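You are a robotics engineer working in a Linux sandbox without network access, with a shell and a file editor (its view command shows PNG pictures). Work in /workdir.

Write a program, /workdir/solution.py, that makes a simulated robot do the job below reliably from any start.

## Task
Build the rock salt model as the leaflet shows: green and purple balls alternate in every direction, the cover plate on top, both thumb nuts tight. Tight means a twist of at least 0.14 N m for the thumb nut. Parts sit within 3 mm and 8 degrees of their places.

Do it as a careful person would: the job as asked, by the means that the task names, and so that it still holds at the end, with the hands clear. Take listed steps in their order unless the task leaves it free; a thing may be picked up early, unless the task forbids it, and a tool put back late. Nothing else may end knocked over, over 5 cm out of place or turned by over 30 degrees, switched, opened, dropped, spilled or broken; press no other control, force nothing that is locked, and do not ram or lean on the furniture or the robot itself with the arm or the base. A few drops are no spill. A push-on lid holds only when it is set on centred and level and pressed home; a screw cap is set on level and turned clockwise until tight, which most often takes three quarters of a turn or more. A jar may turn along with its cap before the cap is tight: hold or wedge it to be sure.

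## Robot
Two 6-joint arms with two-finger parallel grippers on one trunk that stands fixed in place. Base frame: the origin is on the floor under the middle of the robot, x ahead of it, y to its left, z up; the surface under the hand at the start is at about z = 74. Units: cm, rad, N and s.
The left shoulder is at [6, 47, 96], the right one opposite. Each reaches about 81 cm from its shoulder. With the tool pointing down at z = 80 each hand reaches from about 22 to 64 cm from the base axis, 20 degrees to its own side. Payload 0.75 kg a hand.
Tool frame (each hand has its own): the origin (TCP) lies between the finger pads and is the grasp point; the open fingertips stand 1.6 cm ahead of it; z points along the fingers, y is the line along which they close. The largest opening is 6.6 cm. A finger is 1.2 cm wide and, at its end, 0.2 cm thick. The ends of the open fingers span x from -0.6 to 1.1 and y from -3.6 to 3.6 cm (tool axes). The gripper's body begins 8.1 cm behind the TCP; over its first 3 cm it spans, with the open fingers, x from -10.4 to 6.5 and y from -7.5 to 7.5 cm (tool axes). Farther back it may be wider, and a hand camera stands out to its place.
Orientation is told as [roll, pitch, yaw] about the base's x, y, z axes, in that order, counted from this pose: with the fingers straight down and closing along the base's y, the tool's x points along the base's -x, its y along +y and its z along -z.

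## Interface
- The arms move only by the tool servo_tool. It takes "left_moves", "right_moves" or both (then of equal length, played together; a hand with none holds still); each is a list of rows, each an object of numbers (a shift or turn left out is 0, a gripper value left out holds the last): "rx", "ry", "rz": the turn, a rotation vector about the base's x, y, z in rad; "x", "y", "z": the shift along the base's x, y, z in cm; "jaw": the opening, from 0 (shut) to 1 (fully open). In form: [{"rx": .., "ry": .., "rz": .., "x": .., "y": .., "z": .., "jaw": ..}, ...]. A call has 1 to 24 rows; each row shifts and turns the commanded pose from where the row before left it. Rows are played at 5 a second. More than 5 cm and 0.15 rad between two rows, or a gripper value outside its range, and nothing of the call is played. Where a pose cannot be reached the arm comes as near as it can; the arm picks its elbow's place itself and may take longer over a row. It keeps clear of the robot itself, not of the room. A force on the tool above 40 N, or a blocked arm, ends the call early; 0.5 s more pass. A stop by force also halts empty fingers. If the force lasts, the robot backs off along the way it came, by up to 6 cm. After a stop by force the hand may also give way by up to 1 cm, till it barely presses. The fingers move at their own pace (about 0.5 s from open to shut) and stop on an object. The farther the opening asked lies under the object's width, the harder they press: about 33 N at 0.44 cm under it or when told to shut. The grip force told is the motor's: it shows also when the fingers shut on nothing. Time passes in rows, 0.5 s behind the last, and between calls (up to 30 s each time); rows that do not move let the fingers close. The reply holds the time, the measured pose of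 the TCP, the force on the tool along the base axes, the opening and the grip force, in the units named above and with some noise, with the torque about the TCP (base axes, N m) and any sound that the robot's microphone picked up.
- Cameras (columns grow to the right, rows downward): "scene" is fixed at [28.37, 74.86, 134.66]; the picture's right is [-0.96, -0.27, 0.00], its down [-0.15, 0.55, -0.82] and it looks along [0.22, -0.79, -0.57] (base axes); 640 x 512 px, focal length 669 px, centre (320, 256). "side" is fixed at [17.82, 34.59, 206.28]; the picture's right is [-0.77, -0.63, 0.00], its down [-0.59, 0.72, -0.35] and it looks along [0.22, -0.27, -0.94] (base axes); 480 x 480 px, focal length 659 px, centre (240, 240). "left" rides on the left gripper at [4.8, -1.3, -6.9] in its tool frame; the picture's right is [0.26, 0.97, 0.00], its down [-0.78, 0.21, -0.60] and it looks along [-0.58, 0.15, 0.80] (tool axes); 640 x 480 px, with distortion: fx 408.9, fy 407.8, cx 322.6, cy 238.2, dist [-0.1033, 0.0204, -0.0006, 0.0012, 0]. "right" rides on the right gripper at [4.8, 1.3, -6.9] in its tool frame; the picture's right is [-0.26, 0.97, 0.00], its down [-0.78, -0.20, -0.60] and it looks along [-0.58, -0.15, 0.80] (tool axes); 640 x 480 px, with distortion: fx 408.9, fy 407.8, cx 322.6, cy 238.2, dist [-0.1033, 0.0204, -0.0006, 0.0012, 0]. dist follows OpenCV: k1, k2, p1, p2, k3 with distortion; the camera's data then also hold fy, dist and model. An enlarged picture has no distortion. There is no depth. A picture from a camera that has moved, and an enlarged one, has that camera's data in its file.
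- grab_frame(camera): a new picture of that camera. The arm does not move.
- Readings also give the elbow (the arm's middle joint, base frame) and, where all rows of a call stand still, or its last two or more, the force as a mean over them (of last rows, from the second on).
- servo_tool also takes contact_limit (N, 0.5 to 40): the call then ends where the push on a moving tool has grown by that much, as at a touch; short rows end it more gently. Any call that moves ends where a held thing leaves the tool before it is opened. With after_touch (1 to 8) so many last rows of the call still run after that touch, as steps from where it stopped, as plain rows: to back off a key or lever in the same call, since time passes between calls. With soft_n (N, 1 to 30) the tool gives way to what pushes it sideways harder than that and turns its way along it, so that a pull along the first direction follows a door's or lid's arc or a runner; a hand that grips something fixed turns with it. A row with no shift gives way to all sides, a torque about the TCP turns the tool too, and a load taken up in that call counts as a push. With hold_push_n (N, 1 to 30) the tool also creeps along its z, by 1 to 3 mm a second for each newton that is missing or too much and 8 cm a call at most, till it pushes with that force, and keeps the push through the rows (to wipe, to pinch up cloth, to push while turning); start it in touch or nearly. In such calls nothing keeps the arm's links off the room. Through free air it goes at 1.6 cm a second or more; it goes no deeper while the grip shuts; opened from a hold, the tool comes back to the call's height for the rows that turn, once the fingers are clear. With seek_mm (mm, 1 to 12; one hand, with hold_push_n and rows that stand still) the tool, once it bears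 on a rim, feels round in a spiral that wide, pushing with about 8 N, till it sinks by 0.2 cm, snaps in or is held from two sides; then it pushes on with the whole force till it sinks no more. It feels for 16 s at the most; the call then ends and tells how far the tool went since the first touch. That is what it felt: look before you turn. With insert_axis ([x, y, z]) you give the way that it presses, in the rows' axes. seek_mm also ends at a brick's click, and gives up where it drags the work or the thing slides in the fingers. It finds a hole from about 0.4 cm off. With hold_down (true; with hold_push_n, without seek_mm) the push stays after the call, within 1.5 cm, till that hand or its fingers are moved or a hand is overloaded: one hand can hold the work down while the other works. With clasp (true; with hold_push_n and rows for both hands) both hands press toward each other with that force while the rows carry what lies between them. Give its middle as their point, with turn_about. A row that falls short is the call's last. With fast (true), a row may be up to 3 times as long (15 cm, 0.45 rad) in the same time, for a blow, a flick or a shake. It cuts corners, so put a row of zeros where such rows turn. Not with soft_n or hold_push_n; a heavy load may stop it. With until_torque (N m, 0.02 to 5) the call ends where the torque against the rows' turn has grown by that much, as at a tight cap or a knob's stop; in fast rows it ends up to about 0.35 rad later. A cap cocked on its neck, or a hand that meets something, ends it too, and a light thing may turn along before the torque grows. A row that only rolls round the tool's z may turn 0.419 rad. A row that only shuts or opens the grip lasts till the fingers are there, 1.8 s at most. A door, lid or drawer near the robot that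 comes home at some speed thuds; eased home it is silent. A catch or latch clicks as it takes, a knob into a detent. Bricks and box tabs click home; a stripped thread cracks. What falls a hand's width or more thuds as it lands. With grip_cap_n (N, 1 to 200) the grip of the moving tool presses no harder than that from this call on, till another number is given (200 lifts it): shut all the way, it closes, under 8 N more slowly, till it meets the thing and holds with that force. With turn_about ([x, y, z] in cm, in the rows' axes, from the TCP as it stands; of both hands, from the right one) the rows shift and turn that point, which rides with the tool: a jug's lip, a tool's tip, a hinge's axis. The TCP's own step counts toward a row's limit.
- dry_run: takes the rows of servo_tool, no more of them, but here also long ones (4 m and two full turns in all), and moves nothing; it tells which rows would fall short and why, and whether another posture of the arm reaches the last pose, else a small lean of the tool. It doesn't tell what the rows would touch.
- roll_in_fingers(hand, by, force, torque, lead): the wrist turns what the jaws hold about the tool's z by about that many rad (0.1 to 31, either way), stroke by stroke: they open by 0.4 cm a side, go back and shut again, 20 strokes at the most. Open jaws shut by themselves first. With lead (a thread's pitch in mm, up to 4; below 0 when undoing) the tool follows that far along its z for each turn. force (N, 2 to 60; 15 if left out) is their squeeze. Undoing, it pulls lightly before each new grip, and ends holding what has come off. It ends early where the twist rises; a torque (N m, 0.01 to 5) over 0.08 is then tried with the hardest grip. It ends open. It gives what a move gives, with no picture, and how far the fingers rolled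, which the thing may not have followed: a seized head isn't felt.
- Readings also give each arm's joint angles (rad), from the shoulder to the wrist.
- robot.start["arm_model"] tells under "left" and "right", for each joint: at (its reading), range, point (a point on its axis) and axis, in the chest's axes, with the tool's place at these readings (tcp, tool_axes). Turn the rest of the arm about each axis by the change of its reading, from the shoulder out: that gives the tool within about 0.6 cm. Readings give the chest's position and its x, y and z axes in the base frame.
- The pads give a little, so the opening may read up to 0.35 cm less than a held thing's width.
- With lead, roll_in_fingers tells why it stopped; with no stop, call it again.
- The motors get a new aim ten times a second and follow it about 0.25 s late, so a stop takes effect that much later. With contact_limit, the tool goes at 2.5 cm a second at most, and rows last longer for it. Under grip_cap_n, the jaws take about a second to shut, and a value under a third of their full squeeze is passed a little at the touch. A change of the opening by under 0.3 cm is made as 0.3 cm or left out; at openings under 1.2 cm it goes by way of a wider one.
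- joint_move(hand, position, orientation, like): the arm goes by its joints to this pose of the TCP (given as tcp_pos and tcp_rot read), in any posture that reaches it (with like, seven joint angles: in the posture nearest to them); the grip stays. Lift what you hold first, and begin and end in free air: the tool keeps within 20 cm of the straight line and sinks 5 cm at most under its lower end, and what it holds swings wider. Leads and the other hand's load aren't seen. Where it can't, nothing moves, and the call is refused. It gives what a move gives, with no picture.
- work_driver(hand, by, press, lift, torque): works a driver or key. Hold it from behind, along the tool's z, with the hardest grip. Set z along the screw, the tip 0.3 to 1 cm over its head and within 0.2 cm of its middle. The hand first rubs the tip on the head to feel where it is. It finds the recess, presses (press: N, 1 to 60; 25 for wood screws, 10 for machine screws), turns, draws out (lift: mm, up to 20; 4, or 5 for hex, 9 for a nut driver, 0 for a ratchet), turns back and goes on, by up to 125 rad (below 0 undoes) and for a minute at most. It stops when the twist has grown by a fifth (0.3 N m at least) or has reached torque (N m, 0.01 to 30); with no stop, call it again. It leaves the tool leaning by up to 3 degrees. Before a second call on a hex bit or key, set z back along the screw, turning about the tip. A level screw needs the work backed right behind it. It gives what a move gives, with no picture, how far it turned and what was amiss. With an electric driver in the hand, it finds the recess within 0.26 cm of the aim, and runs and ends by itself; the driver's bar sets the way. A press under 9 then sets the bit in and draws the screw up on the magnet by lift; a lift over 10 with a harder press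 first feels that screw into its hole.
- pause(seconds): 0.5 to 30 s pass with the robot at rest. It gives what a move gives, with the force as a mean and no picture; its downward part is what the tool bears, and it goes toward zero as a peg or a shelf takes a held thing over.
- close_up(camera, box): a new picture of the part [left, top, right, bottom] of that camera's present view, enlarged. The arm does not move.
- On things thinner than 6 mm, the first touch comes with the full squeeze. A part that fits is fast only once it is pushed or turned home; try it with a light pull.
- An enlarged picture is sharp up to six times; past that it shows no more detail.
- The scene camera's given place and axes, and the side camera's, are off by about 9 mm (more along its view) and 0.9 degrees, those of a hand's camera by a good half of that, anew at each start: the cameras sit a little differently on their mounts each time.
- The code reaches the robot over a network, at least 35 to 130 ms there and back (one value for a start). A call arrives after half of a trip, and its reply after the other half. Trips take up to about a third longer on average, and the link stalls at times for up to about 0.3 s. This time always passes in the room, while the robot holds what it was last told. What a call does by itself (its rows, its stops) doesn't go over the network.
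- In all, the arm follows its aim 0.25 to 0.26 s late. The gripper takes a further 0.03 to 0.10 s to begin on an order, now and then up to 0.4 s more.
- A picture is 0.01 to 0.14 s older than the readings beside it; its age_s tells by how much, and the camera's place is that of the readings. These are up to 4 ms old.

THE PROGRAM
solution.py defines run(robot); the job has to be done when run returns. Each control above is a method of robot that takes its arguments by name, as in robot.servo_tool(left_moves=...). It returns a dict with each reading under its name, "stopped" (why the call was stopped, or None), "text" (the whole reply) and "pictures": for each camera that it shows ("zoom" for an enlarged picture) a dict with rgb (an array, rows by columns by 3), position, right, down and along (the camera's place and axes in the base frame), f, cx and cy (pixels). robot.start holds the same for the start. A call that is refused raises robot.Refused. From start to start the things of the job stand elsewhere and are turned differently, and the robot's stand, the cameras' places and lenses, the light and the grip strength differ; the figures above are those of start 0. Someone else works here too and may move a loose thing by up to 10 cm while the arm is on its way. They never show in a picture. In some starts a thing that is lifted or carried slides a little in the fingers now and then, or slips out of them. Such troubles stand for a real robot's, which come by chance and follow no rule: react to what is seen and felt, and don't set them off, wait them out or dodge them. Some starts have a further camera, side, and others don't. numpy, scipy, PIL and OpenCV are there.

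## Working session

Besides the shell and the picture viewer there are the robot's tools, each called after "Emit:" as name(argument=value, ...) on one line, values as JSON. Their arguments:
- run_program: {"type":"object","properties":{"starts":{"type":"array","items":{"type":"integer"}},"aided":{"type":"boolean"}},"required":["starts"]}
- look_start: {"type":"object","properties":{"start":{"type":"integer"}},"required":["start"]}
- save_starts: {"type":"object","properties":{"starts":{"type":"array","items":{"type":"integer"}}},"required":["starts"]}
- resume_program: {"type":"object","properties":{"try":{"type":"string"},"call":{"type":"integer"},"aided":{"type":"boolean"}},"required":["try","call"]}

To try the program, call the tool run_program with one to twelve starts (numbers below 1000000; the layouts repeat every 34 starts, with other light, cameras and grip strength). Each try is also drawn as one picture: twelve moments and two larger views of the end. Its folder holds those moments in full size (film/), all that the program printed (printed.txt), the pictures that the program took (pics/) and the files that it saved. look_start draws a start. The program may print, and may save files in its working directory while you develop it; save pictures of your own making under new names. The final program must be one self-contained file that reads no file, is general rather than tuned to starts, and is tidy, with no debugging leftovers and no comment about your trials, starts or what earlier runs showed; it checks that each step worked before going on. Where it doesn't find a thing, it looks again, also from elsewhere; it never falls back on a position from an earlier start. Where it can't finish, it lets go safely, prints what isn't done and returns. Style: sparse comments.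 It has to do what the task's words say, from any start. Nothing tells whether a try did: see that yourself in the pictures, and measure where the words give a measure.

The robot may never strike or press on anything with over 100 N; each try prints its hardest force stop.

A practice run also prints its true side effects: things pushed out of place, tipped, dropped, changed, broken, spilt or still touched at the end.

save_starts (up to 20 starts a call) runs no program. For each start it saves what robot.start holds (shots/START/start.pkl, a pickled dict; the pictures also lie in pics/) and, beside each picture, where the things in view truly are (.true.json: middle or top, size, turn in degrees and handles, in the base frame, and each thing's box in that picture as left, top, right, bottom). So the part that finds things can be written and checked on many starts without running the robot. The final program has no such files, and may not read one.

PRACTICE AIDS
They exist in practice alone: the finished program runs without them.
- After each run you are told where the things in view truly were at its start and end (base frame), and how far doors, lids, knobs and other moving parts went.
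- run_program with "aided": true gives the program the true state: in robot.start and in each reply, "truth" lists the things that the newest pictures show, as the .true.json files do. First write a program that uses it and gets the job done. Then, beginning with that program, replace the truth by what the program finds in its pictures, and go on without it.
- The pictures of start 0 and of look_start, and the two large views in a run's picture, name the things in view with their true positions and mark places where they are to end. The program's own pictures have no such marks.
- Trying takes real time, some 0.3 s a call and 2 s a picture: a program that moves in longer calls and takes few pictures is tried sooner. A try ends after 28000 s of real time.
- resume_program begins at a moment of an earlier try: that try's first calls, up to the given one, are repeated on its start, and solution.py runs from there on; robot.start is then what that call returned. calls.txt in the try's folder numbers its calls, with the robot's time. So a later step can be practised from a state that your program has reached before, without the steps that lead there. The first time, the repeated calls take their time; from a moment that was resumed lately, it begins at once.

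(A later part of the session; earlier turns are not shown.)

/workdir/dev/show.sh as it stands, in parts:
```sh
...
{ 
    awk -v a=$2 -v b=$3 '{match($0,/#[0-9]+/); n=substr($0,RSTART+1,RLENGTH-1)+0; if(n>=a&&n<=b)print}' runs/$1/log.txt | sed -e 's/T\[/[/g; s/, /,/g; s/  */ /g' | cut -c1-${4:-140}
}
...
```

Emit:
run_program(starts=[622,656,626,627,628,629,630,631,632,633,634,635], aided=true)

```text
start 622: the program ran to its end; ended at 1757 s after 1034 calls; force stops 0; side effects: none; picture: runs/062_start622/film.png
truly, at the start (base frame, cm): sodium ball middle [48.5, -21.4, 76.3], turned -92.0 degrees; sodium ball middle [42.1, -27.2, 76.3], turned -92.0 degrees; chloride ball middle [48.3, -27.4, 77.2], turned -92.0 degrees; chloride ball middle [48.7, -15.4, 77.2], turned -92.0 degrees; sodium ball middle [42.5, -15.2, 76.3], turned -92.0 degrees; sodium ball middle [50.6, 13.3, 76.3], turned -78.0 degrees; chloride ball middle [42.3, -21.2, 77.2], turned -92.0 degrees; chloride ball middle [49.4, 19.2, 77.2], turned -78.0 degrees; sodium ball middle [44.5, 12.1, 76.3], turned -78.0 degrees; sodium ball middle [43.3, 18.0, 76.3], turned -78.0 degrees; chloride ball middle [48.1, 25.1, 77.2], turned -78.0 degrees; chloride ball middle [42.1, 23.8, 77.2], turned -78.0 degrees; cover plate middle [64.1, -10.5, 76.0], turned -90.0 degrees; thumb nut middle [64.1, -4.1, 75.5], turned 90.0 degrees; thumb nut middle [64.0, -16.9, 75.5], turned 90.0 degrees; peg board middle [45.4, -21.3, 75.1], turned -92.0 degrees
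truly, at the end (base frame, cm): sodium ball middle [53.9, -0.2, 83.9], turned -43.0 degrees; sodium ball middle [53.9, -0.2, 77.8], turned -45.0 degrees; chloride ball middle [53.9, -0.2, 80.8], turned -33.0 degrees; chloride ball middle [50.6, -0.4, 83.9], turned -45.0 degrees; sodium ball middle [50.6, -0.4, 80.9], turned -45.0 degrees; sodium ball middle [50.3, 3.0, 83.9], turned -112.0 degrees; chloride ball middle [50.6, -0.4, 77.8], turned -45.0 degrees; chloride ball middle [53.7, 3.1, 83.9], turned -123.0 degrees; sodium ball middle [53.8, 3.2, 80.9], turned -123.0 degrees; sodium ball middle [50.4, 2.9, 77.8], turned -123.0 degrees; chloride ball middle [50.3, 3.0, 80.8], turned -124.0 degrees; chloride ball middle [53.7, 3.2, 77.8], turned -124.0 degrees; cover plate middle [52.2, 1.4, 86.3], turned 3.0 degrees; thumb nut middle [53.7, 3.2, 87.4], turned -5.0 degrees; thumb nut middle [50.6, -0.4, 87.4], turned 17.0 degrees; peg board middle [45.0, -22.1, 75.1], turned -91.0 degrees
The rock salt model is built.

start 656: the program ran to its end; ended at 1966 s after 1123 calls; force stops 0; side effects: none; picture: runs/062_start656/film.png
truly, at the start (base frame, cm): sodium ball middle [48.5, -21.4, 76.3], turned -92.0 degrees; sodium ball middle [42.1, -27.2, 76.3], turned -92.0 degrees; chloride ball middle [48.3, -27.4, 77.2], turned -92.0 degrees; chloride ball middle [48.7, -15.4, 77.2], turned -92.0 degrees; sodium ball middle [42.5, -15.2, 76.3], turned -92.0 degrees; sodium ball middle [50.6, 13.4, 76.3], turned -78.0 degrees; chloride ball middle [42.3, -21.2, 77.2], turned -92.0 degrees; chloride ball middle [49.4, 19.2, 77.2], turned -78.0 degrees; sodium ball middle [44.5, 12.1, 76.3], turned -78.0 degrees; sodium ball middle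 [43.3, 18.0, 76.3], turned -78.0 degrees; chloride ball middle [48.1, 25.1, 77.2], turned -78.0 degrees; chloride ball middle [42.1, 23.9, 77.2], turned -78.0 degrees; cover plate middle [64.1, -10.4, 76.0], turned -90.0 degrees; thumb nut middle [64.1, -4.0, 75.5], turned 90.0 degrees; thumb nut middle [64.0, -16.8, 75.5], turned 90.0 degrees; peg board middle [46.3, 18.6, 75.1], turned -78.0 degrees
truly, at the end (base frame, cm): sodium ball middle [54.0, -0.3, 83.9], turned -53.0 degrees; sodium ball middle [53.9, -0.3, 77.8], turned -44.0 degrees; chloride ball middle [53.9, -0.3, 80.8], turned -35.0 degrees; chloride ball middle [50.5, -0.5, 83.9], turned -43.0 degrees; sodium ball middle [50.6, -0.5, 80.9], turned -3.0 degrees; sodium ball middle [50.4, 2.8, 83.9], turned -116.0 degrees; chloride ball middle [50.6, -0.4, 77.8], turned -44.0 degrees; chloride ball middle [53.8, 3.1, 83.9], turned -122.0 degrees; sodium ball middle [53.7, 3.0, 80.9], turned -122.0 degrees; sodium ball middle [50.5, 2.9, 77.8], turned -121.0 degrees; chloride ball middle [50.4, 2.8, 80.8], turned -125.0 degrees; chloride ball middle [53.8, 3.0, 77.8], turned -122.0 degrees; cover plate middle [52.1, 1.3, 86.3], turned 2.0 degrees; thumb nut middle [53.8, 3.0, 87.4], turned 14.0 degrees; thumb nut middle [50.6, -0.5, 87.4], turned 5.0 degrees; peg board middle [45.5, -21.6, 75.1], turned -90.0 degrees
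The rock salt model is built.

start 626: the program ran to its end; ended at 1848 s after 1101 calls; force stops 0; side effects: none; picture: runs/062_start626/film.png
truly, at the start (base frame, cm): sodium ball middle [50.4, -20.9, 76.3], turned -89.0 degrees; sodium ball middle [44.3, -27.0, 76.3], turned -89.0 degrees; chloride ball middle [50.5, -26.9, 77.2], turned -89.0 degrees; chloride ball middle [50.3, -14.9, 77.2], turned -89.0 degrees; sodium ball middle [44.1, -15.0, 76.3], turned -89.0 degrees; sodium ball middle [49.7, 18.6, 76.3], turned -112.0 degrees; chloride ball middle [44.2, -21.0, 77.2], turned -89.0 degrees; chloride ball middle [52.0, 24.2, 77.2], turned -112.0 degrees; sodium ball middle [44.0, 21.0, 76.3], turned -112.0 degrees; sodium ball middle [46.3, 26.5, 76.3], turned -112.0 degrees; chloride ball middle [54.2, 29.8, 77.2], turned -112.0 degrees; chloride ball middle [48.5, 32.1, 77.2], turned -112.0 degrees; cover plate middle [63.8, -21.7, 76.0], turned -75.0 degrees; thumb nut middle [62.2, -15.5, 75.5], turned 105.0 degrees; thumb nut middle [65.5, -27.9, 75.5], turned 105.0 degrees; peg board middle [47.3, -20.9, 75.1], turned -89.0 degrees
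truly, at the end (base frame, cm): sodium ball middle [53.8, 0.4, 83.9], turned -22.0 degrees; sodium ball middle [53.8, 0.3, 77.8], turned -29.0 degrees; chloride ball middle [53.8, 0.3, 80.8], turned -29.0 degrees; chloride ball middle [50.5, 0.0, 83.9], turned -36.0 degrees; sodium ball middle [50.5, -0.1, 80.9], turned -37.0 degrees; sodium ball middle [50.1, 3.2, 83.9], turned -147.0 degrees; chloride ball middle [50.5, 0.0, 77.8], turned -35.0 degrees; chloride ball middle [53.4, 3.6, 83.9], turned -148.0 degrees; sodium ball middle [53.4, 3.7, 80.9], turned -149.0 degrees; sodium ball middle [50.1, 3.3, 77.8], turned -144.0 degrees; chloride ball middle [50.1, 3.2, 80.9], turned -148.0 degrees; chloride ball middle [53.4, 3.6, 77.8], turned -159.0 degrees; cover plate middle [51.9, 1.8, 86.3], turned 7.0 degrees; thumb nut middle [50.5, -0.1, 87.4], turned 75.0 degrees; thumb nut middle [53.4, 3.7, 87.4], turned 25.0 degrees; peg board middle [46.9, -21.6, 75.1], turned -88.0 degrees
The rock salt model is built.

start 627: the program ran to its end; ended at 1884 s after 1061 calls; force stops 0; side effects: none; picture: runs/062_start627/film.png
truly, at the start (base frame, cm): sodium ball middle [53.1, -24.1, 76.3], turned -128.0 degrees; sodium ball middle [44.5, -25.1, 76.3], turned -128.0 degrees; chloride ball middle [49.5, -28.9, 77.2], turned -128.0 degrees; chloride ball middle [56.8, -19.4, 77.2], turned -128.0 degrees; sodium ball middle [51.8, -15.6, 76.3], turned -128.0 degrees; sodium ball middle [43.3, 15.3, 76.3], turned -96.0 degrees; chloride ball middle [48.2, -20.3, 77.2], turned -128.0 degrees; chloride ball middle [44.0, 21.3, 77.2], turned -96.0 degrees; sodium ball middle [37.2, 15.9, 76.3], turned -96.0 degrees; sodium ball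 middle [37.8, 21.9, 76.3], turned -96.0 degrees; chloride ball middle [44.6, 27.2, 77.2], turned -96.0 degrees; chloride ball middle [38.4, 27.9, 77.2], turned -96.0 degrees; cover plate middle [66.3, -16.0, 76.0], turned -93.0 degrees; thumb nut middle [66.6, -9.6, 75.5], turned 87.0 degrees; thumb nut middle [66.0, -22.4, 75.5], turned 87.0 degrees; peg board middle [50.7, -22.2, 75.1], turned -128.0 degrees
truly, at the end (base frame, cm): sodium ball middle [50.3, -1.4, 80.9], turned -87.0 degrees; sodium ball middle [53.6, -2.0, 77.8], turned -92.0 degrees; chloride ball middle [50.3, -1.5, 77.8], turned -79.0 degrees; chloride ball middle [50.3, -1.5, 83.9], turned -91.0 degrees; sodium ball middle [53.6, -2.1, 83.9], turned -92.0 degrees; sodium ball middle [50.9, 1.8, 83.9], turned -151.0 degrees; chloride ball middle [53.6, -2.1, 80.8], turned -92.0 degrees; chloride ball middle [54.1, 1.3, 83.9], turned -147.0 degrees; sodium ball middle [54.2, 1.2, 80.9], turned -177.0 degrees; sodium ball middle [50.8, 1.8, 77.8], turned -149.0 degrees; chloride ball middle [50.9, 1.8, 80.8], turned -150.0 degrees; chloride ball middle [54.2, 1.3, 77.8], turned -152.0 degrees; cover plate middle [52.2, -0.1, 86.3], turned -10.0 degrees; thumb nut middle [54.2, 1.3, 87.4], turned 25.0 degrees; thumb nut middle [50.3, -1.5, 87.4], turned 60.0 degrees; peg board middle [50.2, -22.7, 75.1], turned -127.0 degrees
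The rock salt model is built.

start 628: the program ran to its end; ended at 1872 s after 1069 calls; force stops 0; side effects: none; picture: runs/062_start628/film.png
truly, at the start (base frame, cm): sodium ball middle [49.1, -17.0, 76.3], turned -66.0 degrees; sodium ball middle [45.9, -25.0, 76.3], turned -66.0 degrees; chloride ball middle [51.6, -22.5, 77.2], turned -66.0 degrees; chloride ball middle [46.6, -11.6, 77.2], turned -66.0 degrees; sodium ball middle [41.0, -14.1, 76.3], turned -66.0 degrees; sodium ball middle [52.4, 15.0, 76.3], turned -95.0 degrees; chloride ball middle [43.4, -19.6, 77.2], turned -66.0 degrees; chloride ball middle [52.9, 20.9, 77.2], turned -95.0 degrees; sodium ball middle [46.2, 15.5, 76.3], turned -95.0 degrees; sodium ball middle [46.7, 21.5, 76.3], turned -95.0 degrees; chloride ball middle [53.4, 26.9, 77.2], turned -95.0 degrees; chloride ball middle [47.2, 27.4, 77.2], turned -95.0 degrees; cover plate middle [60.8, -15.2, 76.0], turned -88.0 degrees; thumb nut middle [60.5, -8.8, 75.5], turned 92.0 degrees; thumb nut middle [61.1, -21.6, 75.5], turned 92.0 degrees; peg board middle [46.3, -18.3, 75.1], turned -66.0 degrees
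truly, at the end (base frame, cm): sodium ball middle [53.8, 0.0, 83.9], turned -22.0 degrees; sodium ball middle [53.7, 0.0, 77.8], turned -21.0 degrees; chloride ball middle [53.7, 0.0, 80.8], turned -21.0 degrees; chloride ball middle [50.4, 0.0, 83.9], turned -20.0 degrees; sodium ball middle [50.5, -0.1, 80.9], turned -19.0 degrees; sodium ball middle [50.4, 3.3, 83.9], turned -152.0 degrees; chloride ball middle [50.4, 0.0, 77.8], turned -19.0 degrees; chloride ball middle [53.8, 3.3, 83.9], turned -141.0 degrees; sodium ball middle [53.7, 3.3, 80.9], turned -141.0 degrees; sodium ball middle [50.4, 3.3, 77.8], turned -141.0 degrees; chloride ball middle [50.4, 3.3, 80.8], turned -140.0 degrees; chloride ball middle [53.8, 3.3, 77.8], turned -149.0 degrees; cover plate middle [52.1, 1.7, 86.3], turned -1.0 degrees; thumb nut middle [53.7, 3.3, 87.4], turned 22.0 degrees; thumb nut middle [50.4, 0.0, 87.4], turned 81.0 degrees; peg board middle [46.1, -18.6, 75.1], turned -65.0 degrees
The rock salt model is built.

start 629: the program ran to its end; ended at 1909 s after 1083 calls; force stops 0; side effects: none; picture: runs/062_start629/film.png
truly, at the start (base frame, cm): sodium ball middle [48.7, -21.2, 76.3], turned -71.0 degrees; sodium ball middle [44.8, -28.9, 76.3], turned -71.0 degrees; chloride ball middle [50.7, -26.9, 77.2], turned -71.0 degrees; chloride ball middle [46.8, -15.5, 77.2], turned -71.0 degrees; sodium ball middle [40.9, -17.6, 76.3], turned -71.0 degrees; sodium ball middle [47.8, 20.2, 76.3], turned -59.0 degrees; chloride ball middle [42.9, -23.2, 77.2], turned -71.0 degrees; chloride ball middle [44.7, 25.4, 77.2], turned -59.0 degrees; sodium ball middle [42.5, 17.0, 76.3], turned -59.0 degrees; sodium ball middle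 [39.4, 22.2, 76.3], turned -59.0 degrees; chloride ball middle [41.6, 30.5, 77.2], turned -59.0 degrees; chloride ball middle [36.3, 27.3, 77.2], turned -59.0 degrees; cover plate middle [62.4, -16.7, 76.0], turned -85.0 degrees; thumb nut middle [61.8, -10.3, 75.5], turned 95.0 degrees; thumb nut middle [62.9, -23.0, 75.5], turned 95.0 degrees; wash bottle middle [47.5, -40.0, 78.2], turned -99.0 degrees
truly, at the end (base frame, cm): sodium ball middle [53.4, -0.5, 83.9], turned -22.0 degrees; sodium ball middle [53.4, -0.4, 77.8], turned -15.0 degrees; chloride ball middle [53.4, -0.5, 80.8], turned -20.0 degrees; chloride ball middle [50.1, -0.6, 83.9], turned -23.0 degrees; sodium ball middle [50.1, -0.5, 80.9], turned 14.0 degrees; sodium ball middle [50.0, 2.8, 83.9], turned -104.0 degrees; chloride ball middle [50.1, -0.6, 77.8], turned -22.0 degrees; chloride ball middle [53.3, 2.9, 83.9], turned -101.0 degrees; sodium ball middle [53.4, 2.9, 80.9], turned -95.0 degrees; sodium ball middle [50.0, 2.8, 77.8], turned -102.0 degrees; chloride ball middle [50.0, 2.8, 80.8], turned -113.0 degrees; chloride ball middle [53.3, 2.9, 77.8], turned -99.0 degrees; cover plate middle [51.6, 1.2, 86.3], turned 1.0 degrees; thumb nut middle [53.3, 2.9, 87.4], turned 37.0 degrees; thumb nut middle [50.1, -0.5, 87.4], turned 87.0 degrees; peg board middle [45.4, -22.8, 75.1], turned -70.0 degrees
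The rock salt model is built.

start 630: the program ran to its end; ended at 1845 s after 1113 calls; force stops 0; side effects: none; picture: runs/062_start630/film.png
truly, at the start (base frame, cm): sodium ball middle [54.0, -23.4, 76.3], turned -111.0 degrees; sodium ball middle [46.0, -26.8, 76.3], turned -111.0 degrees; chloride ball middle [51.8, -29.0, 77.2], turned -111.0 degrees; chloride ball middle [56.1, -17.9, 77.2], turned -111.0 degrees; sodium ball middle [50.4, -15.6, 76.3], turned -111.0 degrees; sodium ball middle [60.9, 17.7, 76.3], turned -72.0 degrees; chloride ball middle [48.2, -21.2, 77.2], turned -111.0 degrees; chloride ball middle [59.0, 23.4, 77.2], turned -72.0 degrees; sodium ball middle [55.0, 15.8, 76.3], turned -72.0 degrees; sodium ball middle [53.1, 21.5, 76.3], turned -72.0 degrees; chloride ball middle [57.2, 29.1, 77.2], turned -72.0 degrees; chloride ball middle [51.3, 27.2, 77.2], turned -72.0 degrees; cover plate middle [66.7, -19.1, 76.0], turned -93.0 degrees; thumb nut middle [67.1, -12.7, 75.5], turned 87.0 degrees; thumb nut middle [66.3, -25.5, 75.5], turned 87.0 degrees; wash bottle middle [47.5, -40.0, 78.2], turned -99.0 degrees
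truly, at the end (base frame, cm): sodium ball middle [49.9, -0.4, 80.9], turned -61.0 degrees; sodium ball middle [53.3, -0.3, 77.8], turned -61.0 degrees; chloride ball middle [50.0, -0.5, 77.8], turned -60.0 degrees; chloride ball middle [50.0, -0.4, 83.9], turned -61.0 degrees; sodium ball middle [53.3, -0.3, 83.9], turned -66.0 degrees; sodium ball middle [49.8, 2.8, 83.9], turned -115.0 degrees; chloride ball middle [53.4, -0.3, 80.8], turned -64.0 degrees; chloride ball middle [53.2, 3.0, 83.9], turned -114.0 degrees; sodium ball middle [53.1, 3.0, 80.9], turned -112.0 degrees; sodium ball middle [49.9, 2.8, 77.8], turned -113.0 degrees; chloride ball middle [49.9, 2.9, 80.8], turned -114.0 degrees; chloride ball middle [53.2, 2.9, 77.8], turned -110.0 degrees; cover plate middle [51.6, 1.3, 86.3], turned 2.0 degrees; thumb nut middle [53.2, 3.0, 87.4], turned 44.0 degrees; thumb nut middle [50.0, -0.5, 87.4], turned 88.0 degrees; peg board middle [50.7, -22.8, 75.1], turned -111.0 degrees
The rock salt model is built.

start 631: the program ran to its end; ended at 1811 s after 1040 calls; force stops 0; side effects: none; picture: runs/062_start631/film.png
truly, at the start (base frame, cm): sodium ball middle [55.0, -23.4, 76.3], turned -88.0 degrees; sodium ball middle [49.0, -29.6, 76.3], turned -88.0 degrees; chloride ball middle [55.2, -29.4, 77.2], turned -88.0 degrees; chloride ball middle [54.7, -17.4, 77.2], turned -88.0 degrees; sodium ball middle [48.5, -17.6, 76.3], turned -88.0 degrees; sodium ball middle [61.3, 19.4, 76.3], turned -71.0 degrees; chloride ball middle [48.8, -23.6, 77.2], turned -88.0 degrees; chloride ball middle [59.3, 25.1, 77.2], turned -71.0 degrees; sodium ball middle [55.4, 17.4, 76.3], turned -71.0 degrees; sodium ball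 middle [53.5, 23.1, 76.3], turned -71.0 degrees; chloride ball middle [57.4, 30.8, 77.2], turned -71.0 degrees; chloride ball middle [51.5, 28.8, 77.2], turned -71.0 degrees; cover plate middle [65.5, -15.1, 76.0], turned -95.0 degrees; thumb nut middle [66.1, -8.7, 75.5], turned 85.0 degrees; thumb nut middle [64.8, -21.4, 75.5], turned 85.0 degrees; wash bottle middle [47.5, -40.0, 78.2], turned -99.0 degrees
truly, at the end (base frame, cm): sodium ball middle [53.4, -0.5, 83.9], turned -53.0 degrees; sodium ball middle [53.4, -0.5, 77.8], turned -47.0 degrees; chloride ball middle [53.4, -0.5, 80.8], turned -38.0 degrees; chloride ball middle [50.1, -0.5, 83.9], turned -39.0 degrees; sodium ball middle [50.0, -0.5, 80.9], turned -40.0 degrees; sodium ball middle [49.9, 2.8, 83.9], turned -115.0 degrees; chloride ball middle [50.1, -0.6, 77.8], turned -39.0 degrees; chloride ball middle [53.4, 2.8, 83.9], turned -115.0 degrees; sodium ball middle [53.3, 2.9, 80.9], turned -115.0 degrees; sodium ball middle [50.0, 2.8, 77.8], turned -113.0 degrees; chloride ball middle [50.0, 2.8, 80.8], turned -115.0 degrees; chloride ball middle [53.3, 2.8, 77.8], turned -123.0 degrees; cover plate middle [51.7, 1.2, 86.3], turned 1.0 degrees; thumb nut middle [53.3, 2.8, 87.4], turned 37.0 degrees; thumb nut middle [50.0, -0.6, 87.4], turned 68.0 degrees; peg board middle [55.7, 24.4, 75.1], turned -72.0 degrees
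The rock salt model is built.

start 632: the program ran to its end; ended at 1859 s after 1060 calls; force stops 0; side effects: none; picture: runs/062_start632/film.png
truly, at the start (base frame, cm): sodium ball middle [48.6, -22.7, 76.3], turned -82.0 degrees; sodium ball middle [43.3, -29.6, 76.3], turned -82.0 degrees; chloride ball middle [49.4, -28.7, 77.2], turned -82.0 degrees; chloride ball middle [47.7, -16.8, 77.2], turned -82.0 degrees; sodium ball middle [41.6, -17.7, 76.3], turned -82.0 degrees; sodium ball middle [46.7, 14.0, 76.3], turned -86.0 degrees; chloride ball middle [42.4, -23.6, 77.2], turned -82.0 degrees; chloride ball middle [46.3, 20.0, 77.2], turned -86.0 degrees; sodium ball middle [40.5, 13.6, 76.3], turned -86.0 degrees; sodium ball middle [40.1, 19.6, 76.3], turned -86.0 degrees; chloride ball middle [46.0, 26.0, 77.2], turned -86.0 degrees; chloride ball middle [39.8, 25.6, 77.2], turned -86.0 degrees; cover plate middle [58.2, -17.2, 76.0], turned -91.0 degrees; thumb nut middle [58.3, -10.8, 75.5], turned 89.0 degrees; thumb nut middle [58.1, -23.6, 75.5], turned 89.0 degrees; peg board middle [43.2, 19.8, 75.1], turned -86.0 degrees
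truly, at the end (base frame, cm): sodium ball middle [53.5, -0.3, 83.9], turned -35.0 degrees; sodium ball middle [53.5, -0.3, 77.8], turned -31.0 degrees; chloride ball middle [53.5, -0.3, 80.8], turned -26.0 degrees; chloride ball middle [50.2, -0.4, 83.9], turned -33.0 degrees; sodium ball middle [50.1, -0.5, 80.9], turned -34.0 degrees; sodium ball middle [50.0, 2.9, 83.9], turned -114.0 degrees; chloride ball middle [50.1, -0.5, 77.8], turned -34.0 degrees; chloride ball middle [53.4, 3.1, 83.9], turned -126.0 degrees; sodium ball middle [53.3, 3.0, 80.9], turned -127.0 degrees; sodium ball middle [50.0, 2.9, 77.8], turned -125.0 degrees; chloride ball middle [50.0, 2.8, 80.8], turned -125.0 degrees; chloride ball middle [53.4, 3.0, 77.8], turned -128.0 degrees; cover plate middle [51.8, 1.3, 86.3], turned 2.0 degrees; thumb nut middle [53.4, 3.0, 87.4], turned 25.0 degrees; thumb nut middle [50.2, -0.5, 87.4], turned 56.0 degrees; peg board middle [45.2, -23.7, 75.1], turned -81.0 degrees
The rock salt model is built.

start 633: the program ran to its end; ended at 1766 s after 1045 calls; force stops 0; side effects: none; picture: runs/062_start633/film.png
truly, at the start (base frame, cm): sodium ball middle [51.3, -22.8, 76.3], turned -71.0 degrees; sodium ball middle [47.3, -30.5, 76.3], turned -71.0 degrees; chloride ball middle [53.2, -28.5, 77.2], turned -71.0 degrees; chloride ball middle [49.3, -17.1, 77.2], turned -71.0 degrees; sodium ball middle [43.5, -19.1, 76.3], turned -71.0 degrees; sodium ball middle [43.3, 16.1, 76.3], turned -102.0 degrees; chloride ball middle [45.4, -24.8, 77.2], turned -71.0 degrees; chloride ball middle [44.5, 22.0, 77.2], turned -102.0 degrees; sodium ball middle [37.2, 17.4, 76.3], turned -102.0 degrees; sodium ball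 middle [38.4, 23.3, 76.3], turned -102.0 degrees; chloride ball middle [45.7, 27.9, 77.2], turned -102.0 degrees; chloride ball middle [39.6, 29.1, 77.2], turned -102.0 degrees; cover plate middle [64.2, -15.1, 76.0], turned -99.0 degrees; thumb nut middle [65.1, -8.8, 75.5], turned 81.0 degrees; thumb nut middle [63.2, -21.5, 75.5], turned 81.0 degrees; peg board middle [41.4, 22.6, 75.1], turned -102.0 degrees
truly, at the end (base frame, cm): sodium ball middle [53.2, -0.6, 83.9], turned -25.0 degrees; sodium ball middle [53.2, -0.6, 77.8], turned -24.0 degrees; chloride ball middle [53.2, -0.6, 80.8], turned -17.0 degrees; chloride ball middle [49.9, -0.7, 83.9], turned -28.0 degrees; sodium ball middle [49.9, -0.6, 80.9], turned 63.0 degrees; sodium ball middle [49.9, 2.7, 83.9], turned -147.0 degrees; chloride ball middle [49.9, -0.7, 77.8], turned -25.0 degrees; chloride ball middle [53.2, 2.8, 83.9], turned -144.0 degrees; sodium ball middle [53.1, 2.7, 80.9], turned -143.0 degrees; sodium ball middle [49.8, 2.7, 77.8], turned -145.0 degrees; chloride ball middle [49.8, 2.7, 80.8], turned -147.0 degrees; chloride ball middle [53.1, 2.8, 77.8], turned -144.0 degrees; cover plate middle [51.6, 1.1, 86.3], turned 1.0 degrees; thumb nut middle [53.2, 2.8, 87.4], turned 27.0 degrees; thumb nut middle [49.9, -0.7, 87.4], turned 52.0 degrees; peg board middle [48.1, -24.0, 75.1], turned -70.0 degrees
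The rock salt model is built.

start 634: the program ran to its end; ended at 1744 s after 1035 calls; force stops 0; side effects: none; picture: runs/062_start634/film.png
truly, at the start (base frame, cm): sodium ball middle [48.6, -19.0, 76.3], turned -67.0 degrees; sodium ball middle [45.3, -27.0, 76.3], turned -67.0 degrees; chloride ball middle [51.0, -24.6, 77.2], turned -67.0 degrees; chloride ball middle [46.3, -13.5, 77.2], turned -67.0 degrees; sodium ball middle [40.6, -15.9, 76.3], turned -67.0 degrees; sodium ball middle [46.4, 16.9, 76.3], turned -115.0 degrees; chloride ball middle [42.9, -21.5, 77.2], turned -67.0 degrees; chloride ball middle [49.0, 22.3, 77.2], turned -115.0 degrees; sodium ball middle [40.8, 19.5, 76.3], turned -115.0 degrees; sodium ball middle [43.4, 25.0, 76.3], turned -115.0 degrees; chloride ball middle [51.6, 27.7, 77.2], turned -115.0 degrees; chloride ball middle [45.9, 30.4, 77.2], turned -115.0 degrees; cover plate middle [65.0, -23.0, 76.0], turned -85.0 degrees; thumb nut middle [64.4, -16.6, 75.5], turned 95.0 degrees; thumb nut middle [65.6, -29.3, 75.5], turned 95.0 degrees; peg board middle [45.8, -20.3, 75.1], turned -67.0 degrees
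truly, at the end (base frame, cm): sodium ball middle [53.5, -0.1, 83.9], turned -19.0 degrees; chloride ball middle [53.5, -0.1, 80.8], turned -20.0 degrees; chloride ball middle [50.2, -0.4, 83.9], turned -17.0 degrees; sodium ball middle [50.2, -0.4, 80.9], turned -17.0 degrees; sodium ball middle [49.9, 3.0, 83.9], turned -153.0 degrees; chloride ball middle [50.2, -0.3, 77.8], turned -17.0 degrees; chloride ball middle [53.3, 3.3, 83.9], turned -156.0 degrees; sodium ball middle [53.2, 3.2, 80.9], turned -157.0 degrees; sodium ball middle [50.0, 3.0, 77.8], turned -153.0 degrees; chloride ball middle [50.0, 3.0, 80.8], turned -154.0 degrees; chloride ball middle [53.3, 3.2, 77.8], turned -163.0 degrees; cover plate middle [51.7, 1.5, 86.3], turned 4.0 degrees; thumb nut middle [50.2, -0.4, 87.4], turned 53.0 degrees; thumb nut middle [53.3, 3.2, 87.4], turned 111.0 degrees; peg board middle [45.4, -20.9, 75.1], turned -66.0 degrees; peg board middle [46.0, 23.9, 75.1], turned -115.0 degrees
The rock salt model is built.

start 635: the program ran to its end; ended at 1740 s after 1057 calls; force stops 0; side effects: none; picture: runs/062_start635/film.png
truly, at the start (base frame, cm): sodium ball middle [56.5, -16.9, 76.3], turned -81.0 degrees; sodium ball middle [51.3, -23.8, 76.3], turned -81.0 degrees; chloride ball middle [57.4, -22.8, 77.2], turned -81.0 degrees; chloride ball middle [55.6, -11.0, 77.2], turned -81.0 degrees; sodium ball middle [49.5, -11.9, 76.3], turned -81.0 degrees; sodium ball middle [49.4, 12.5, 76.3], turned -85.0 degrees; chloride ball middle [50.4, -17.8, 77.2], turned -81.0 degrees; chloride ball middle [48.9, 18.5, 77.2], turned -85.0 degrees; sodium ball middle [43.2, 12.0, 76.3], turned -85.0 degrees; sodium ball middle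 [42.7, 17.9, 76.3], turned -85.0 degrees; chloride ball middle [48.4, 24.4, 77.2], turned -85.0 degrees; chloride ball middle [42.2, 23.9, 77.2], turned -85.0 degrees; cover plate middle [68.2, -23.1, 76.0], turned -100.0 degrees; thumb nut middle [69.3, -16.8, 75.5], turned 80.0 degrees; thumb nut middle [67.1, -29.4, 75.5], turned 80.0 degrees; lattice stand middle [51.5, 1.0, 80.9], turned -90.0 degrees
truly, at the end (base frame, cm): sodium ball middle [53.5, -0.2, 83.9], turned -34.0 degrees; sodium ball middle [53.5, -0.3, 77.8], turned -33.0 degrees; chloride ball middle [53.5, -0.3, 80.8], turned -34.0 degrees; chloride ball middle [50.1, -0.4, 83.9], turned -52.0 degrees; sodium ball middle [50.2, -0.5, 80.9], turned -32.0 degrees; sodium ball middle [50.0, 2.9, 83.9], turned -121.0 degrees; chloride ball middle [50.1, -0.4, 77.8], turned -33.0 degrees; chloride ball middle [53.3, 3.0, 83.9], turned -125.0 degrees; sodium ball middle [53.3, 3.0, 80.9], turned -121.0 degrees; sodium ball middle [49.9, 2.9, 77.8], turned -139.0 degrees; chloride ball middle [50.0, 2.8, 80.8], turned -129.0 degrees; chloride ball middle [53.3, 3.1, 77.8], turned -125.0 degrees; cover plate middle [51.7, 1.3, 86.3], turned 3.0 degrees; thumb nut middle [53.3, 3.1, 87.4], turned 51.0 degrees; thumb nut middle [50.1, -0.5, 87.4], turned 62.0 degrees; peg board middle [53.0, -17.5, 75.1], turned -80.0 degrees
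The rock salt model is built.
```

```bash
cd /workdir && cat dev/ev.sh; N=8 W=130 bash dev/ev.sh runs/062_* ; grep -n -E "plan plate|plan nut|plan .*\(1, 1\)|pick" runs/062_start622/log.txt | tail -8 | cut -c1-150; sed -n 1,200p dev/full.py | head -90
```

```text
#!/bin/bash
# unusual events of runs
for d in "$@"; do echo "== $d $(tail -1 $d/printed.txt)"; grep -E "STOP|False|FAIL|find_stand" $d/log.txt | grep -v "^  #[0-9]\{1,2\} . find_stand" | sed -e 's/T\[/[/g; s/, /,/g; s/  */ /g; s/the commanded pose is now the measured one//' | cut -c1-${W:-120} | head -${N:-6}; done
== runs/062_start622 The rock salt model is built.
== runs/062_start626 The rock salt model is built.
== runs/062_start627 The rock salt model is built.
 #394 r sight_stand False q 0.00 [51.03 1.25 75.66 0. ]
 #398 r find_stand [51.08 1.19 75.66 -0. ]
== runs/062_start628 The rock salt model is built.
== runs/062_start629 The rock salt model is built.
== runs/062_start630 The rock salt model is built.
== runs/062_start631 The rock salt model is built.
== runs/062_start632 The rock salt model is built.
== runs/062_start633 The rock salt model is built.
== runs/062_start634 The rock salt model is built.
== runs/062_start635 The rock salt model is built.
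== runs/062_start656 The rock salt model is built.
 #427 r sight_stand False q 0.00 [51.45 0.72 75.74 -0. ]
 #431 r find_stand [51.52 0.74 75.69 -0.01]
 #777 r sight_stand False q 0.40 [51.44 0.72 75.72 -0. ]
 #781 r find_stand [51.97 1.46 75.69 0.11]
143:  #308 l pick True (0,29) gap 3.87
156:  #332 r pick True (0,27) gap 3.94
167:  #351 r plan plate (0, 0) [ 64.09 -10.81  76.38] (0,45) (89,45)
171:  #364 r pick True (0,45) gap 5.50
181:  #390 r plan nut (1, 1) [64.15 -4.4  76.2 ] (50,45) (46,45)
184:  #398 r pick True (50,45) gap 1.98
230:  #720 r plan nut (-1, -1) [ 64.   -17.19  76.16] (9,27) (46,28)
233:  #729 r pick True (9,27) gap 1.98

def tt(robot, name, p):
    ts = things(robot, name)
    if not ts: return ''
    t = min(ts, key=lambda t: norm(t['centre'] - p))
    return 'T%s y%d t%d' % (t['centre'], t['yaw'], t['tilt'])
def spy(name, before=None, after=None):
    old = getattr(Worker, name)
    def new(self, *a, **k):
        if before: log('#%d' % self.robot.n, self.side[0], name, before(self, *a, **k))
        tag = getattr(self, 'tag', ''); self.tag = name
        r = old(self, *a, **k)
        self.tag = tag
        if after:
            s = after(self, r, *a, **k)
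            if s is not None: log('  #%d' % self.robot.n, self.side[0], name, s)
        return r
    setattr(Worker, name, new)
def azt(R): return '(%d,%d)' % (np.arctan2(R[1, 2], R[0, 2]) / DEG, np.arccos(-R[2, 2]) / DEG)
def kind(t): return type(t).__name__.lower()
spy('survey', after=lambda s, r: (r, len(s.balls), s.cal[:9] / DEG, '%.2f' % s.table, s.stand.pose[:4]))
spy('scan', lambda s, *a: '')
spy('find_stand', after=lambda s, r: s.stand.pose[:4])
spy('plan', after=lambda s, r, t, c: '%s %s %s %s %s' % (getattr(t, 'colour', kind(t)), c, t.p, azt(r[0]), azt(r[1])))
spy('locate', after=lambda s, r, v, t: '%s %s %s' % (r, t.p, tt(s.robot, kind(t), t.p)))
spy('pick', after=lambda s, r, t, R: '%s %s gap %.2f' % (r, azt(R), s.gap))
spy('sight_load', after=lambda s, r, v: '%s grip %s lean %s q %.2f gap %.2f at %s %s' % (r, s.grip[0], s.load.pose[4:] / DEG, getattr(s, 'share', 0), s.gap, (s.load.p - s.stand.p) @ s.stand.R, tt(s.robot, kind(s.load), s.load.p)))
spy('sight_stand', after=lambda s, r, v: None if s.tag == 'sight_nut' and r else '%s q %.2f %s' % (r, s.share, s.stand.pose[:4]))
spy('thread', after=lambda s, r, *a: r)
spy('confirm', after=lambda s, r, *a: r)
spy('sight_nut', after=lambda s, r, v, c: None if r is not None else 'FAIL q %.2f' % s.share)
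spy('tighten', lambda s, c: (c, len(s.sweep(c))), lambda s, r, c: (r, tt(s.robot, 'nut', s.nut(c).p)))
def relyaw(s, c):
    n, p = things(s.robot, 'nut'), things(s.robot, 'plate')
    return [int(x['yaw'] - p[0]['yaw']) for x in sorted(n, key=lambda t: norm(t['centre'] - s.nut(c).p))] if n and p else None
def nipped(s, r, c):
    s.look(); return (r, relyaw(s, c))
spy('nip_up', lambda s, c: relyaw(s, c), nipped)
_strokes = Worker.strokes
def strokes(s, c):
    for tw in _strokes(s, c):
        log('  #%d %s L h %.2f tw %s %s|%s' % (s.robot.n, s.side[0], s.progress.nuts[c], np.round(tw * 100).astype(int).tolist(), tt(s.robot, 'nut', s.nut(c).p), tt(s.robot, 'plate', s.nut(c).p)))
        yield tw
Worker.strokes = strokes
_fit = Hand.fit
def fit(s, *a, **k):
    r = _fit(s, *a, **k); s.share = r[0]; return r
Hand.fit = fit
def tl(n): return int(round(np.arccos(np.clip(n.R[2, 2], -1, 1)) / DEG))
spy('spot_nut', after=lambda s, r, v, p, f: '%s %s' % (r and (r.middle(), tl(r), int(np.arctan2(r.R[1, 2], r.R[0, 2]) / DEG)), tt(s.robot, 'nut', p)))
spy('set_down', lambda s, p, R: (p, azt(R)))
spy('straddle', after=lambda s, r, c: r)
HANDS, STATES = [], {}
_init = Worker.__init__
def init(self, *a):
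    _init(self, *a); HANDS.append(self)
Worker.__init__ = init
def checkpoint(name):
    old = getattr(Worker, name)
    def new(self, *a, **k):
        keep = lambda h: {k: v for k, v in h.__dict__.items() if k in ('cal', 'table', 'drag', 'goal', 'q', 'board', 'origin', 'gap', 'disturbed')}
        STATES[self.robot.n] = pickle.dumps(dict(name=name, side=self.side, args=a, progress=self.progress.__dict__, time=self.robot.time,
            hands={h.side: dict(keep(h), stand=h.stand.pose, balls=[(b.colour, b.p) for b in h.balls]) for h in HANDS}))
        log('#%d CHECK' % self.robot.n, self.side[0], name, a)
        return old(self, *a, **k)
    setattr(Worker, name, new)
for name in ('add_ball', 'add_plate', 'add_nut', 'tighten'): checkpoint(name)
_run = run
def run(robot):
    robot = Tap(robot)
    try: _run(robot)
    finally: dump(robot, states=STATES); log('END', robot.n, robot.time, len(SHOTS))
spy('spot_bore', after=lambda s, r, v, b: '%s %s lean %d to %d %s' % (r, b.p, tl(b), azimuth_of(b.R[:, 2]) / DEG, tt(s.robot, 'ball', b.p)))
spy('roll_over', lambda s, t: kind(t))
```

```bash
cd /workdir && for s in 627 656; do echo "=== $s"; grep -E " L h |tighten|nip_up|find_stand|straddle" runs/062_start$s/log.txt | sed -e 's/T\[/[/g; s/, /,/g; s/  */ /g' | awk '{ if ($3=="L") { n=split($0,a,"|"); printf "%s%s h%s %s; ", $1,$2,$5,a[2] } else { print ""; print $0 } }' | cut -c1-1100; done; echo; sed -n '/#729 r pick/,/#790/p' runs/062_start656/log.txt | head -5; grep -n -B14 "#777 r sight_stand False" runs/062_start656/log.txt | cut -c1-190
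```

```text
=== 627

 #18 l find_stand [53.33 2.85 75.58 0.03]

 #46 r find_stand [50.92 1.2 75.54 0.01]

 #398 r find_stand [51.08 1.19 75.66 -0. ]

#415 CHECK l tighten ((1,1),)

#415 l tighten ((1,1),31)

 #422 l straddle True
#448l h1.88 [51.5,1.0,86.3] y0 t0; #457l h1.86 [51.5,1.0,86.3] y0 t0; #466l h1.84 [51.5,1.0,86.3] y0 t0; #475l h1.82 [51.5,1.0,86.3] y0 t0; #484l h1.80 [51.5,1.0,86.3] y0 t0; #493l h1.79 [51.5,1.0,86.3] y0 t0; #502l h1.77 [51.5,1.0,86.3] y0 t0; #511l h1.75 [51.5,1.0,86.3] y0 t0; #520l h1.72 [51.5,1.0,86.3] y0 t0; #529l h1.70 [51.5,1.1,86.3] y1 t0; #538l h1.68 [51.5,1.1,86.3] y1 t0; #547l h1.65 [51.5,1.1,86.3] y1 t0; #556l h1.63 [51.5,1.1,86.3] y1 t0; #565l h1.61 [51.5,1.1,86.3] y1 t0; #574l h1.59 [51.5,1.1,86.3] y1 t0; #583l h1.58 [51.5,1.1,86.3] y1 t0; #592l h1.56 [51.5,1.1,86.3] y1 t0; #601l h1.54 [51.5,1.1,86.3] y1 t0; #610l h1.52 [51.5,1.1,86.3] y1 t0; #619l h1.50 [51.5,1.1,86.3] y1 t0; #628l h1.48 [51.5,1.1,86.3] y1 t0; #637l h1.46 [51.5,1.1,86.3] y1 t0; #646l h1.44 [51.5,1.1,86.3] y1 t0; #655l h1.42 [51.5,1.1,86.3] y1 t0; #664l h1.40 [51.5,1.1,86.3] y1 t0; #673l h1.39 [51.5,1.1,86.3] y1 t0; #682l h1.39 [51.5,1.1,86.3] y1 t0; 
#682 l nip_up [77,87]

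 #691 l nip_up (True,[55,87])

#691 l nip_up [55,87]

 #702 l nip_up (True,[34,87])

 #704 l tighten (True,'[53.2,2.8,87.4] y35 t0')

#742 CHECK r tighten ((-1,-1),)

#742 r tighten ((-1,-1),31)

 #748 r straddle True
#774r h1.90 [51.6,1.1,86.3] y1 t0; #783r h1.89 [51.6,1.1,86.3] y1 t0; #792r h1.86 [51.6,1.1,86.3] y1 t0; #801r h1.83 [51.5,1.1,86.3] y1 t0; #810r h1.82 [51.5,1.1,86.3] y1 t0; #819r h1.79 [51.5,1.1,86.3] y1 t0; #828r h1.78 [51.5,1.1,86.3] y1 t0; #837r h1.76 [51.5,1.1,86.3] y1 t0; #846r h1.75 [51.5,1.1,86.3] y1 t0; #855r h1.71 [51.5,1.1,86.3] y1 t0; #864r h1.69 [51.5,1.1,86.3] y1 t0; #873r h1.69 [51.5,1.1,86.3] y1 t0; #882r h1.72 [51.5,1.1,86.3] y1 t0; #891r h1.68 [51.5,1.1,86.3] y1 t0; #900r h1.61 [51.5,1.1,86.3] y1 t0; #909r h1.59 [51.5,1.1,86.3] y1 t0; #918r h1.56 [51.5,1.1,86.3] y1 t0; #927r h1.56 [51.5,1.1,86.3] y1 t0; #936r h1.54 [51.5,1.1,86.3] y1 t0; #945r h1.52 [51.6,1.0,86.3] y0 t0; #954r h1.50 [51.8,0.7,86.3] y-2 t0; #970r h1.48 [51.9,0.4,86.3] y-5 t0; #986r h1.50 [52.1,0.1,86.3] y-7 t0; #1002r h1.47 [52.2,0.0,86.3] y-8 t0; #1018r h1.44 [52.2,-0.1,86.3] y-9 t0; #1027r h1.42 [52.2,-0.1,86.3] y-9 t0; #1036r h1.43 [52.2,-0.1,86.3] y-9 t0; 
#1036 r nip_up [108,34]

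 #1047 r nip_up (True,[89,34])

#1047 r nip_up [89,34]

 #1058 r nip_up (True,[70,35])

 #1060 r tighten (True,'[50.3,-1.5,87.4] y60 t0')
=== 656

 #18 l find_stand [48.9 -1.31 75.46 -0.04]

 #46 r find_stand [51.55 0.77 75.87 -0. ]

 #431 r find_stand [51.52 0.74 75.69 -0.01]

#449 CHECK l tighten ((1,1),)

#449 l tighten ((1,1),31)

 #461 l straddle True
#487l h1.89 [51.5,1.0,86.3] y0 t0; #496l h1.87 [51.5,1.0,86.3] y0 t0; #505l h1.86 [51.5,1.0,86.3] y0 t0; #514l h1.82 [51.5,1.0,86.3] y0 t0; #523l h1.80 [51.5,1.0,86.3] y0 t0; #532l h1.79 [51.5,1.0,86.3] y0 t0; #541l h1.77 [51.5,1.0,86.3] y0 t0; #550l h1.76 [51.5,1.1,86.3] y1 t0; #559l h1.74 [51.6,1.1,86.3] y1 t0; #568l h1.72 [51.6,1.1,86.3] y1 t0; #577l h1.69 [51.6,1.2,86.3] y2 t0; #586l h1.67 [51.6,1.2,86.3] y2 t0; #595l h1.65 [51.6,1.3,86.3] y2 t0; #604l h1.63 [51.6,1.3,86.3] y3 t0; #613l h1.60 [51.6,1.3,86.3] y3 t0; #622l h1.59 [51.6,1.3,86.3] y3 t0; #631l h1.57 [51.6,1.3,86.3] y3 t0; #640l h1.55 [51.7,1.3,86.3] y3 t0; #649l h1.53 [51.7,1.4,86.3] y4 t0; #658l h1.51 [51.7,1.5,86.3] y4 t0; #667l h1.49 [51.7,1.5,86.3] y4 t0; #676l h1.47 [51.7,1.5,86.3] y5 t0; #685l h1.46 [51.8,1.6,86.3] y5 t0; #701l h1.43 [51.8,1.7,86.3] y6 t0; #717l h1.41 [51.8,1.8,86.3] y6 t0; #726l h1.41 [51.8,1.8,86.3] y6 t0; #735l h1.40 [51.8,1.8,86.3] y6 t0; 
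#735 l nip_up [50,84]

 #746 l nip_up (True,[28,83])

#746 l nip_up [28,83]

 #757 l nip_up (True,[12,84])

 #759 l tighten (True,'[53.4,3.6,87.4] y18 t0')

 #781 r find_stand [51.97 1.46 75.69 0.11]

#807 CHECK r tighten ((-1,-1),)

#807 r tighten ((-1,-1),31)

 #815 r straddle True
#841r h1.89 [51.9,1.8,86.3] y6 t0; #850r h1.87 [51.9,1.8,86.3] y6 t0; #859r h1.86 [51.9,1.8,86.3] y6 t0; #868r h1.84 [51.9,1.8,86.3] y6 t0; #877r h1.82 [51.9,1.8,86.3] y6 t0; #886r h1.80 [51.9,1.8,86.3] y6 t0; #895r h1.78 [51.9,1.8,86.3] y6 t0; #904r h1.76 [51.9,1.7,86.3] y6 t0; #913r h1.74 [51.9,1.7,86.3] y6 t0; #922r h1.73 [51.9,1.7,86.3] y6 t0; #931r h1.70 [51.9,1.7,86.3] y6 t0; #940r h1.69 [51.9,1.7,86.3] y6 t0; #949r h1.66 [51.9,1.7,86.3] y6 t0; #958r h1.65 [51.9,1.7,86.3] y6 t0; #967r h1.62 [51.9,1.7,86.3] y6 t0; #976r h1.60 [51.9,1.7,86.3] y6 t0; #985r h1.58 [51.9,1.7,86.3] y6 t0; #994r h1.56 [51.9,1.7,86.3] y6 t0; #1003r h1.54 [51.9,1.7,86.3] y6 t0; #1012r h1.52 [51.9,1.7,86.3] y6 t0; #1021r h1.50 [51.9,1.7,86.3] y5 t0; #1030r h1.48 [51.9,1.6,86.3] y5 t0; #1039r h1.46 [52.0,1.6,86.3] y5 t0; #1048r h1.44 [52.0,1.6,86.3] y5 t0; #1057r h1.41 [52.1,1.3,86.3] y2 t0; #1087r h1.40 [52.1,1.3,86.3] y2 t0; #1096r h1.40 [52.1,1.3,86.3] y2 t0; 
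#1096 r nip_up [40,12]

 #1107 r nip_up (True,[17,12])

#1107 r nip_up [17,12]

 #1120 r nip_up (True,[3,12])

 #1122 r tighten (True,'[50.6,-0.5,87.4] y5 t0')

227-  #735 l L h 1.40 tw [45, 17, 36, 31] T[53.4, 3.6, 87.4] y56 t0|T[51.8, 1.8, 86.3] y6 t0
228-#735 l nip_up [50, 84]
229-  #746 l nip_up (True, [28, 83])
230-#746 l nip_up [28, 83]
231-  #757 l nip_up (True, [12, 84])
232-  #759 l tighten (True, 'T[53.4, 3.6, 87.4] y18 t0')
233-#760 CHECK r add_nut ((-1, -1),)
234-#760 r scan 
235-  #765 r spot_nut (array([ 63.93, -17.22,  75.78]), 0, 134) T[64.0, -16.9, 75.5] y90 t0
236-  #765 r plan nut (-1, -1) [ 63.93 -17.22  76.28] (9,27) (46,27)
237-  #767 r locate True [ 63.94 -17.2   76.31] T[64.0, -16.9, 75.5] y90 t0
238-  #772 r locate True [ 63.94 -17.18  76.32] T[64.0, -16.9, 75.5] y90 t0
239-  #774 r pick True (9,27) gap 1.98
240-  #777 r sight_load True grip [ 0.28 -0.01  0.83] lean [0.25 0.77] q 0.87 gap 1.98 at [-1.54 -1.66 14.77] T[49.9, -0.7, 89.7] y125 t1
241:  #777 r sight_stand False q 0.40 [51.44  0.72 75.72 -0.  ]
```

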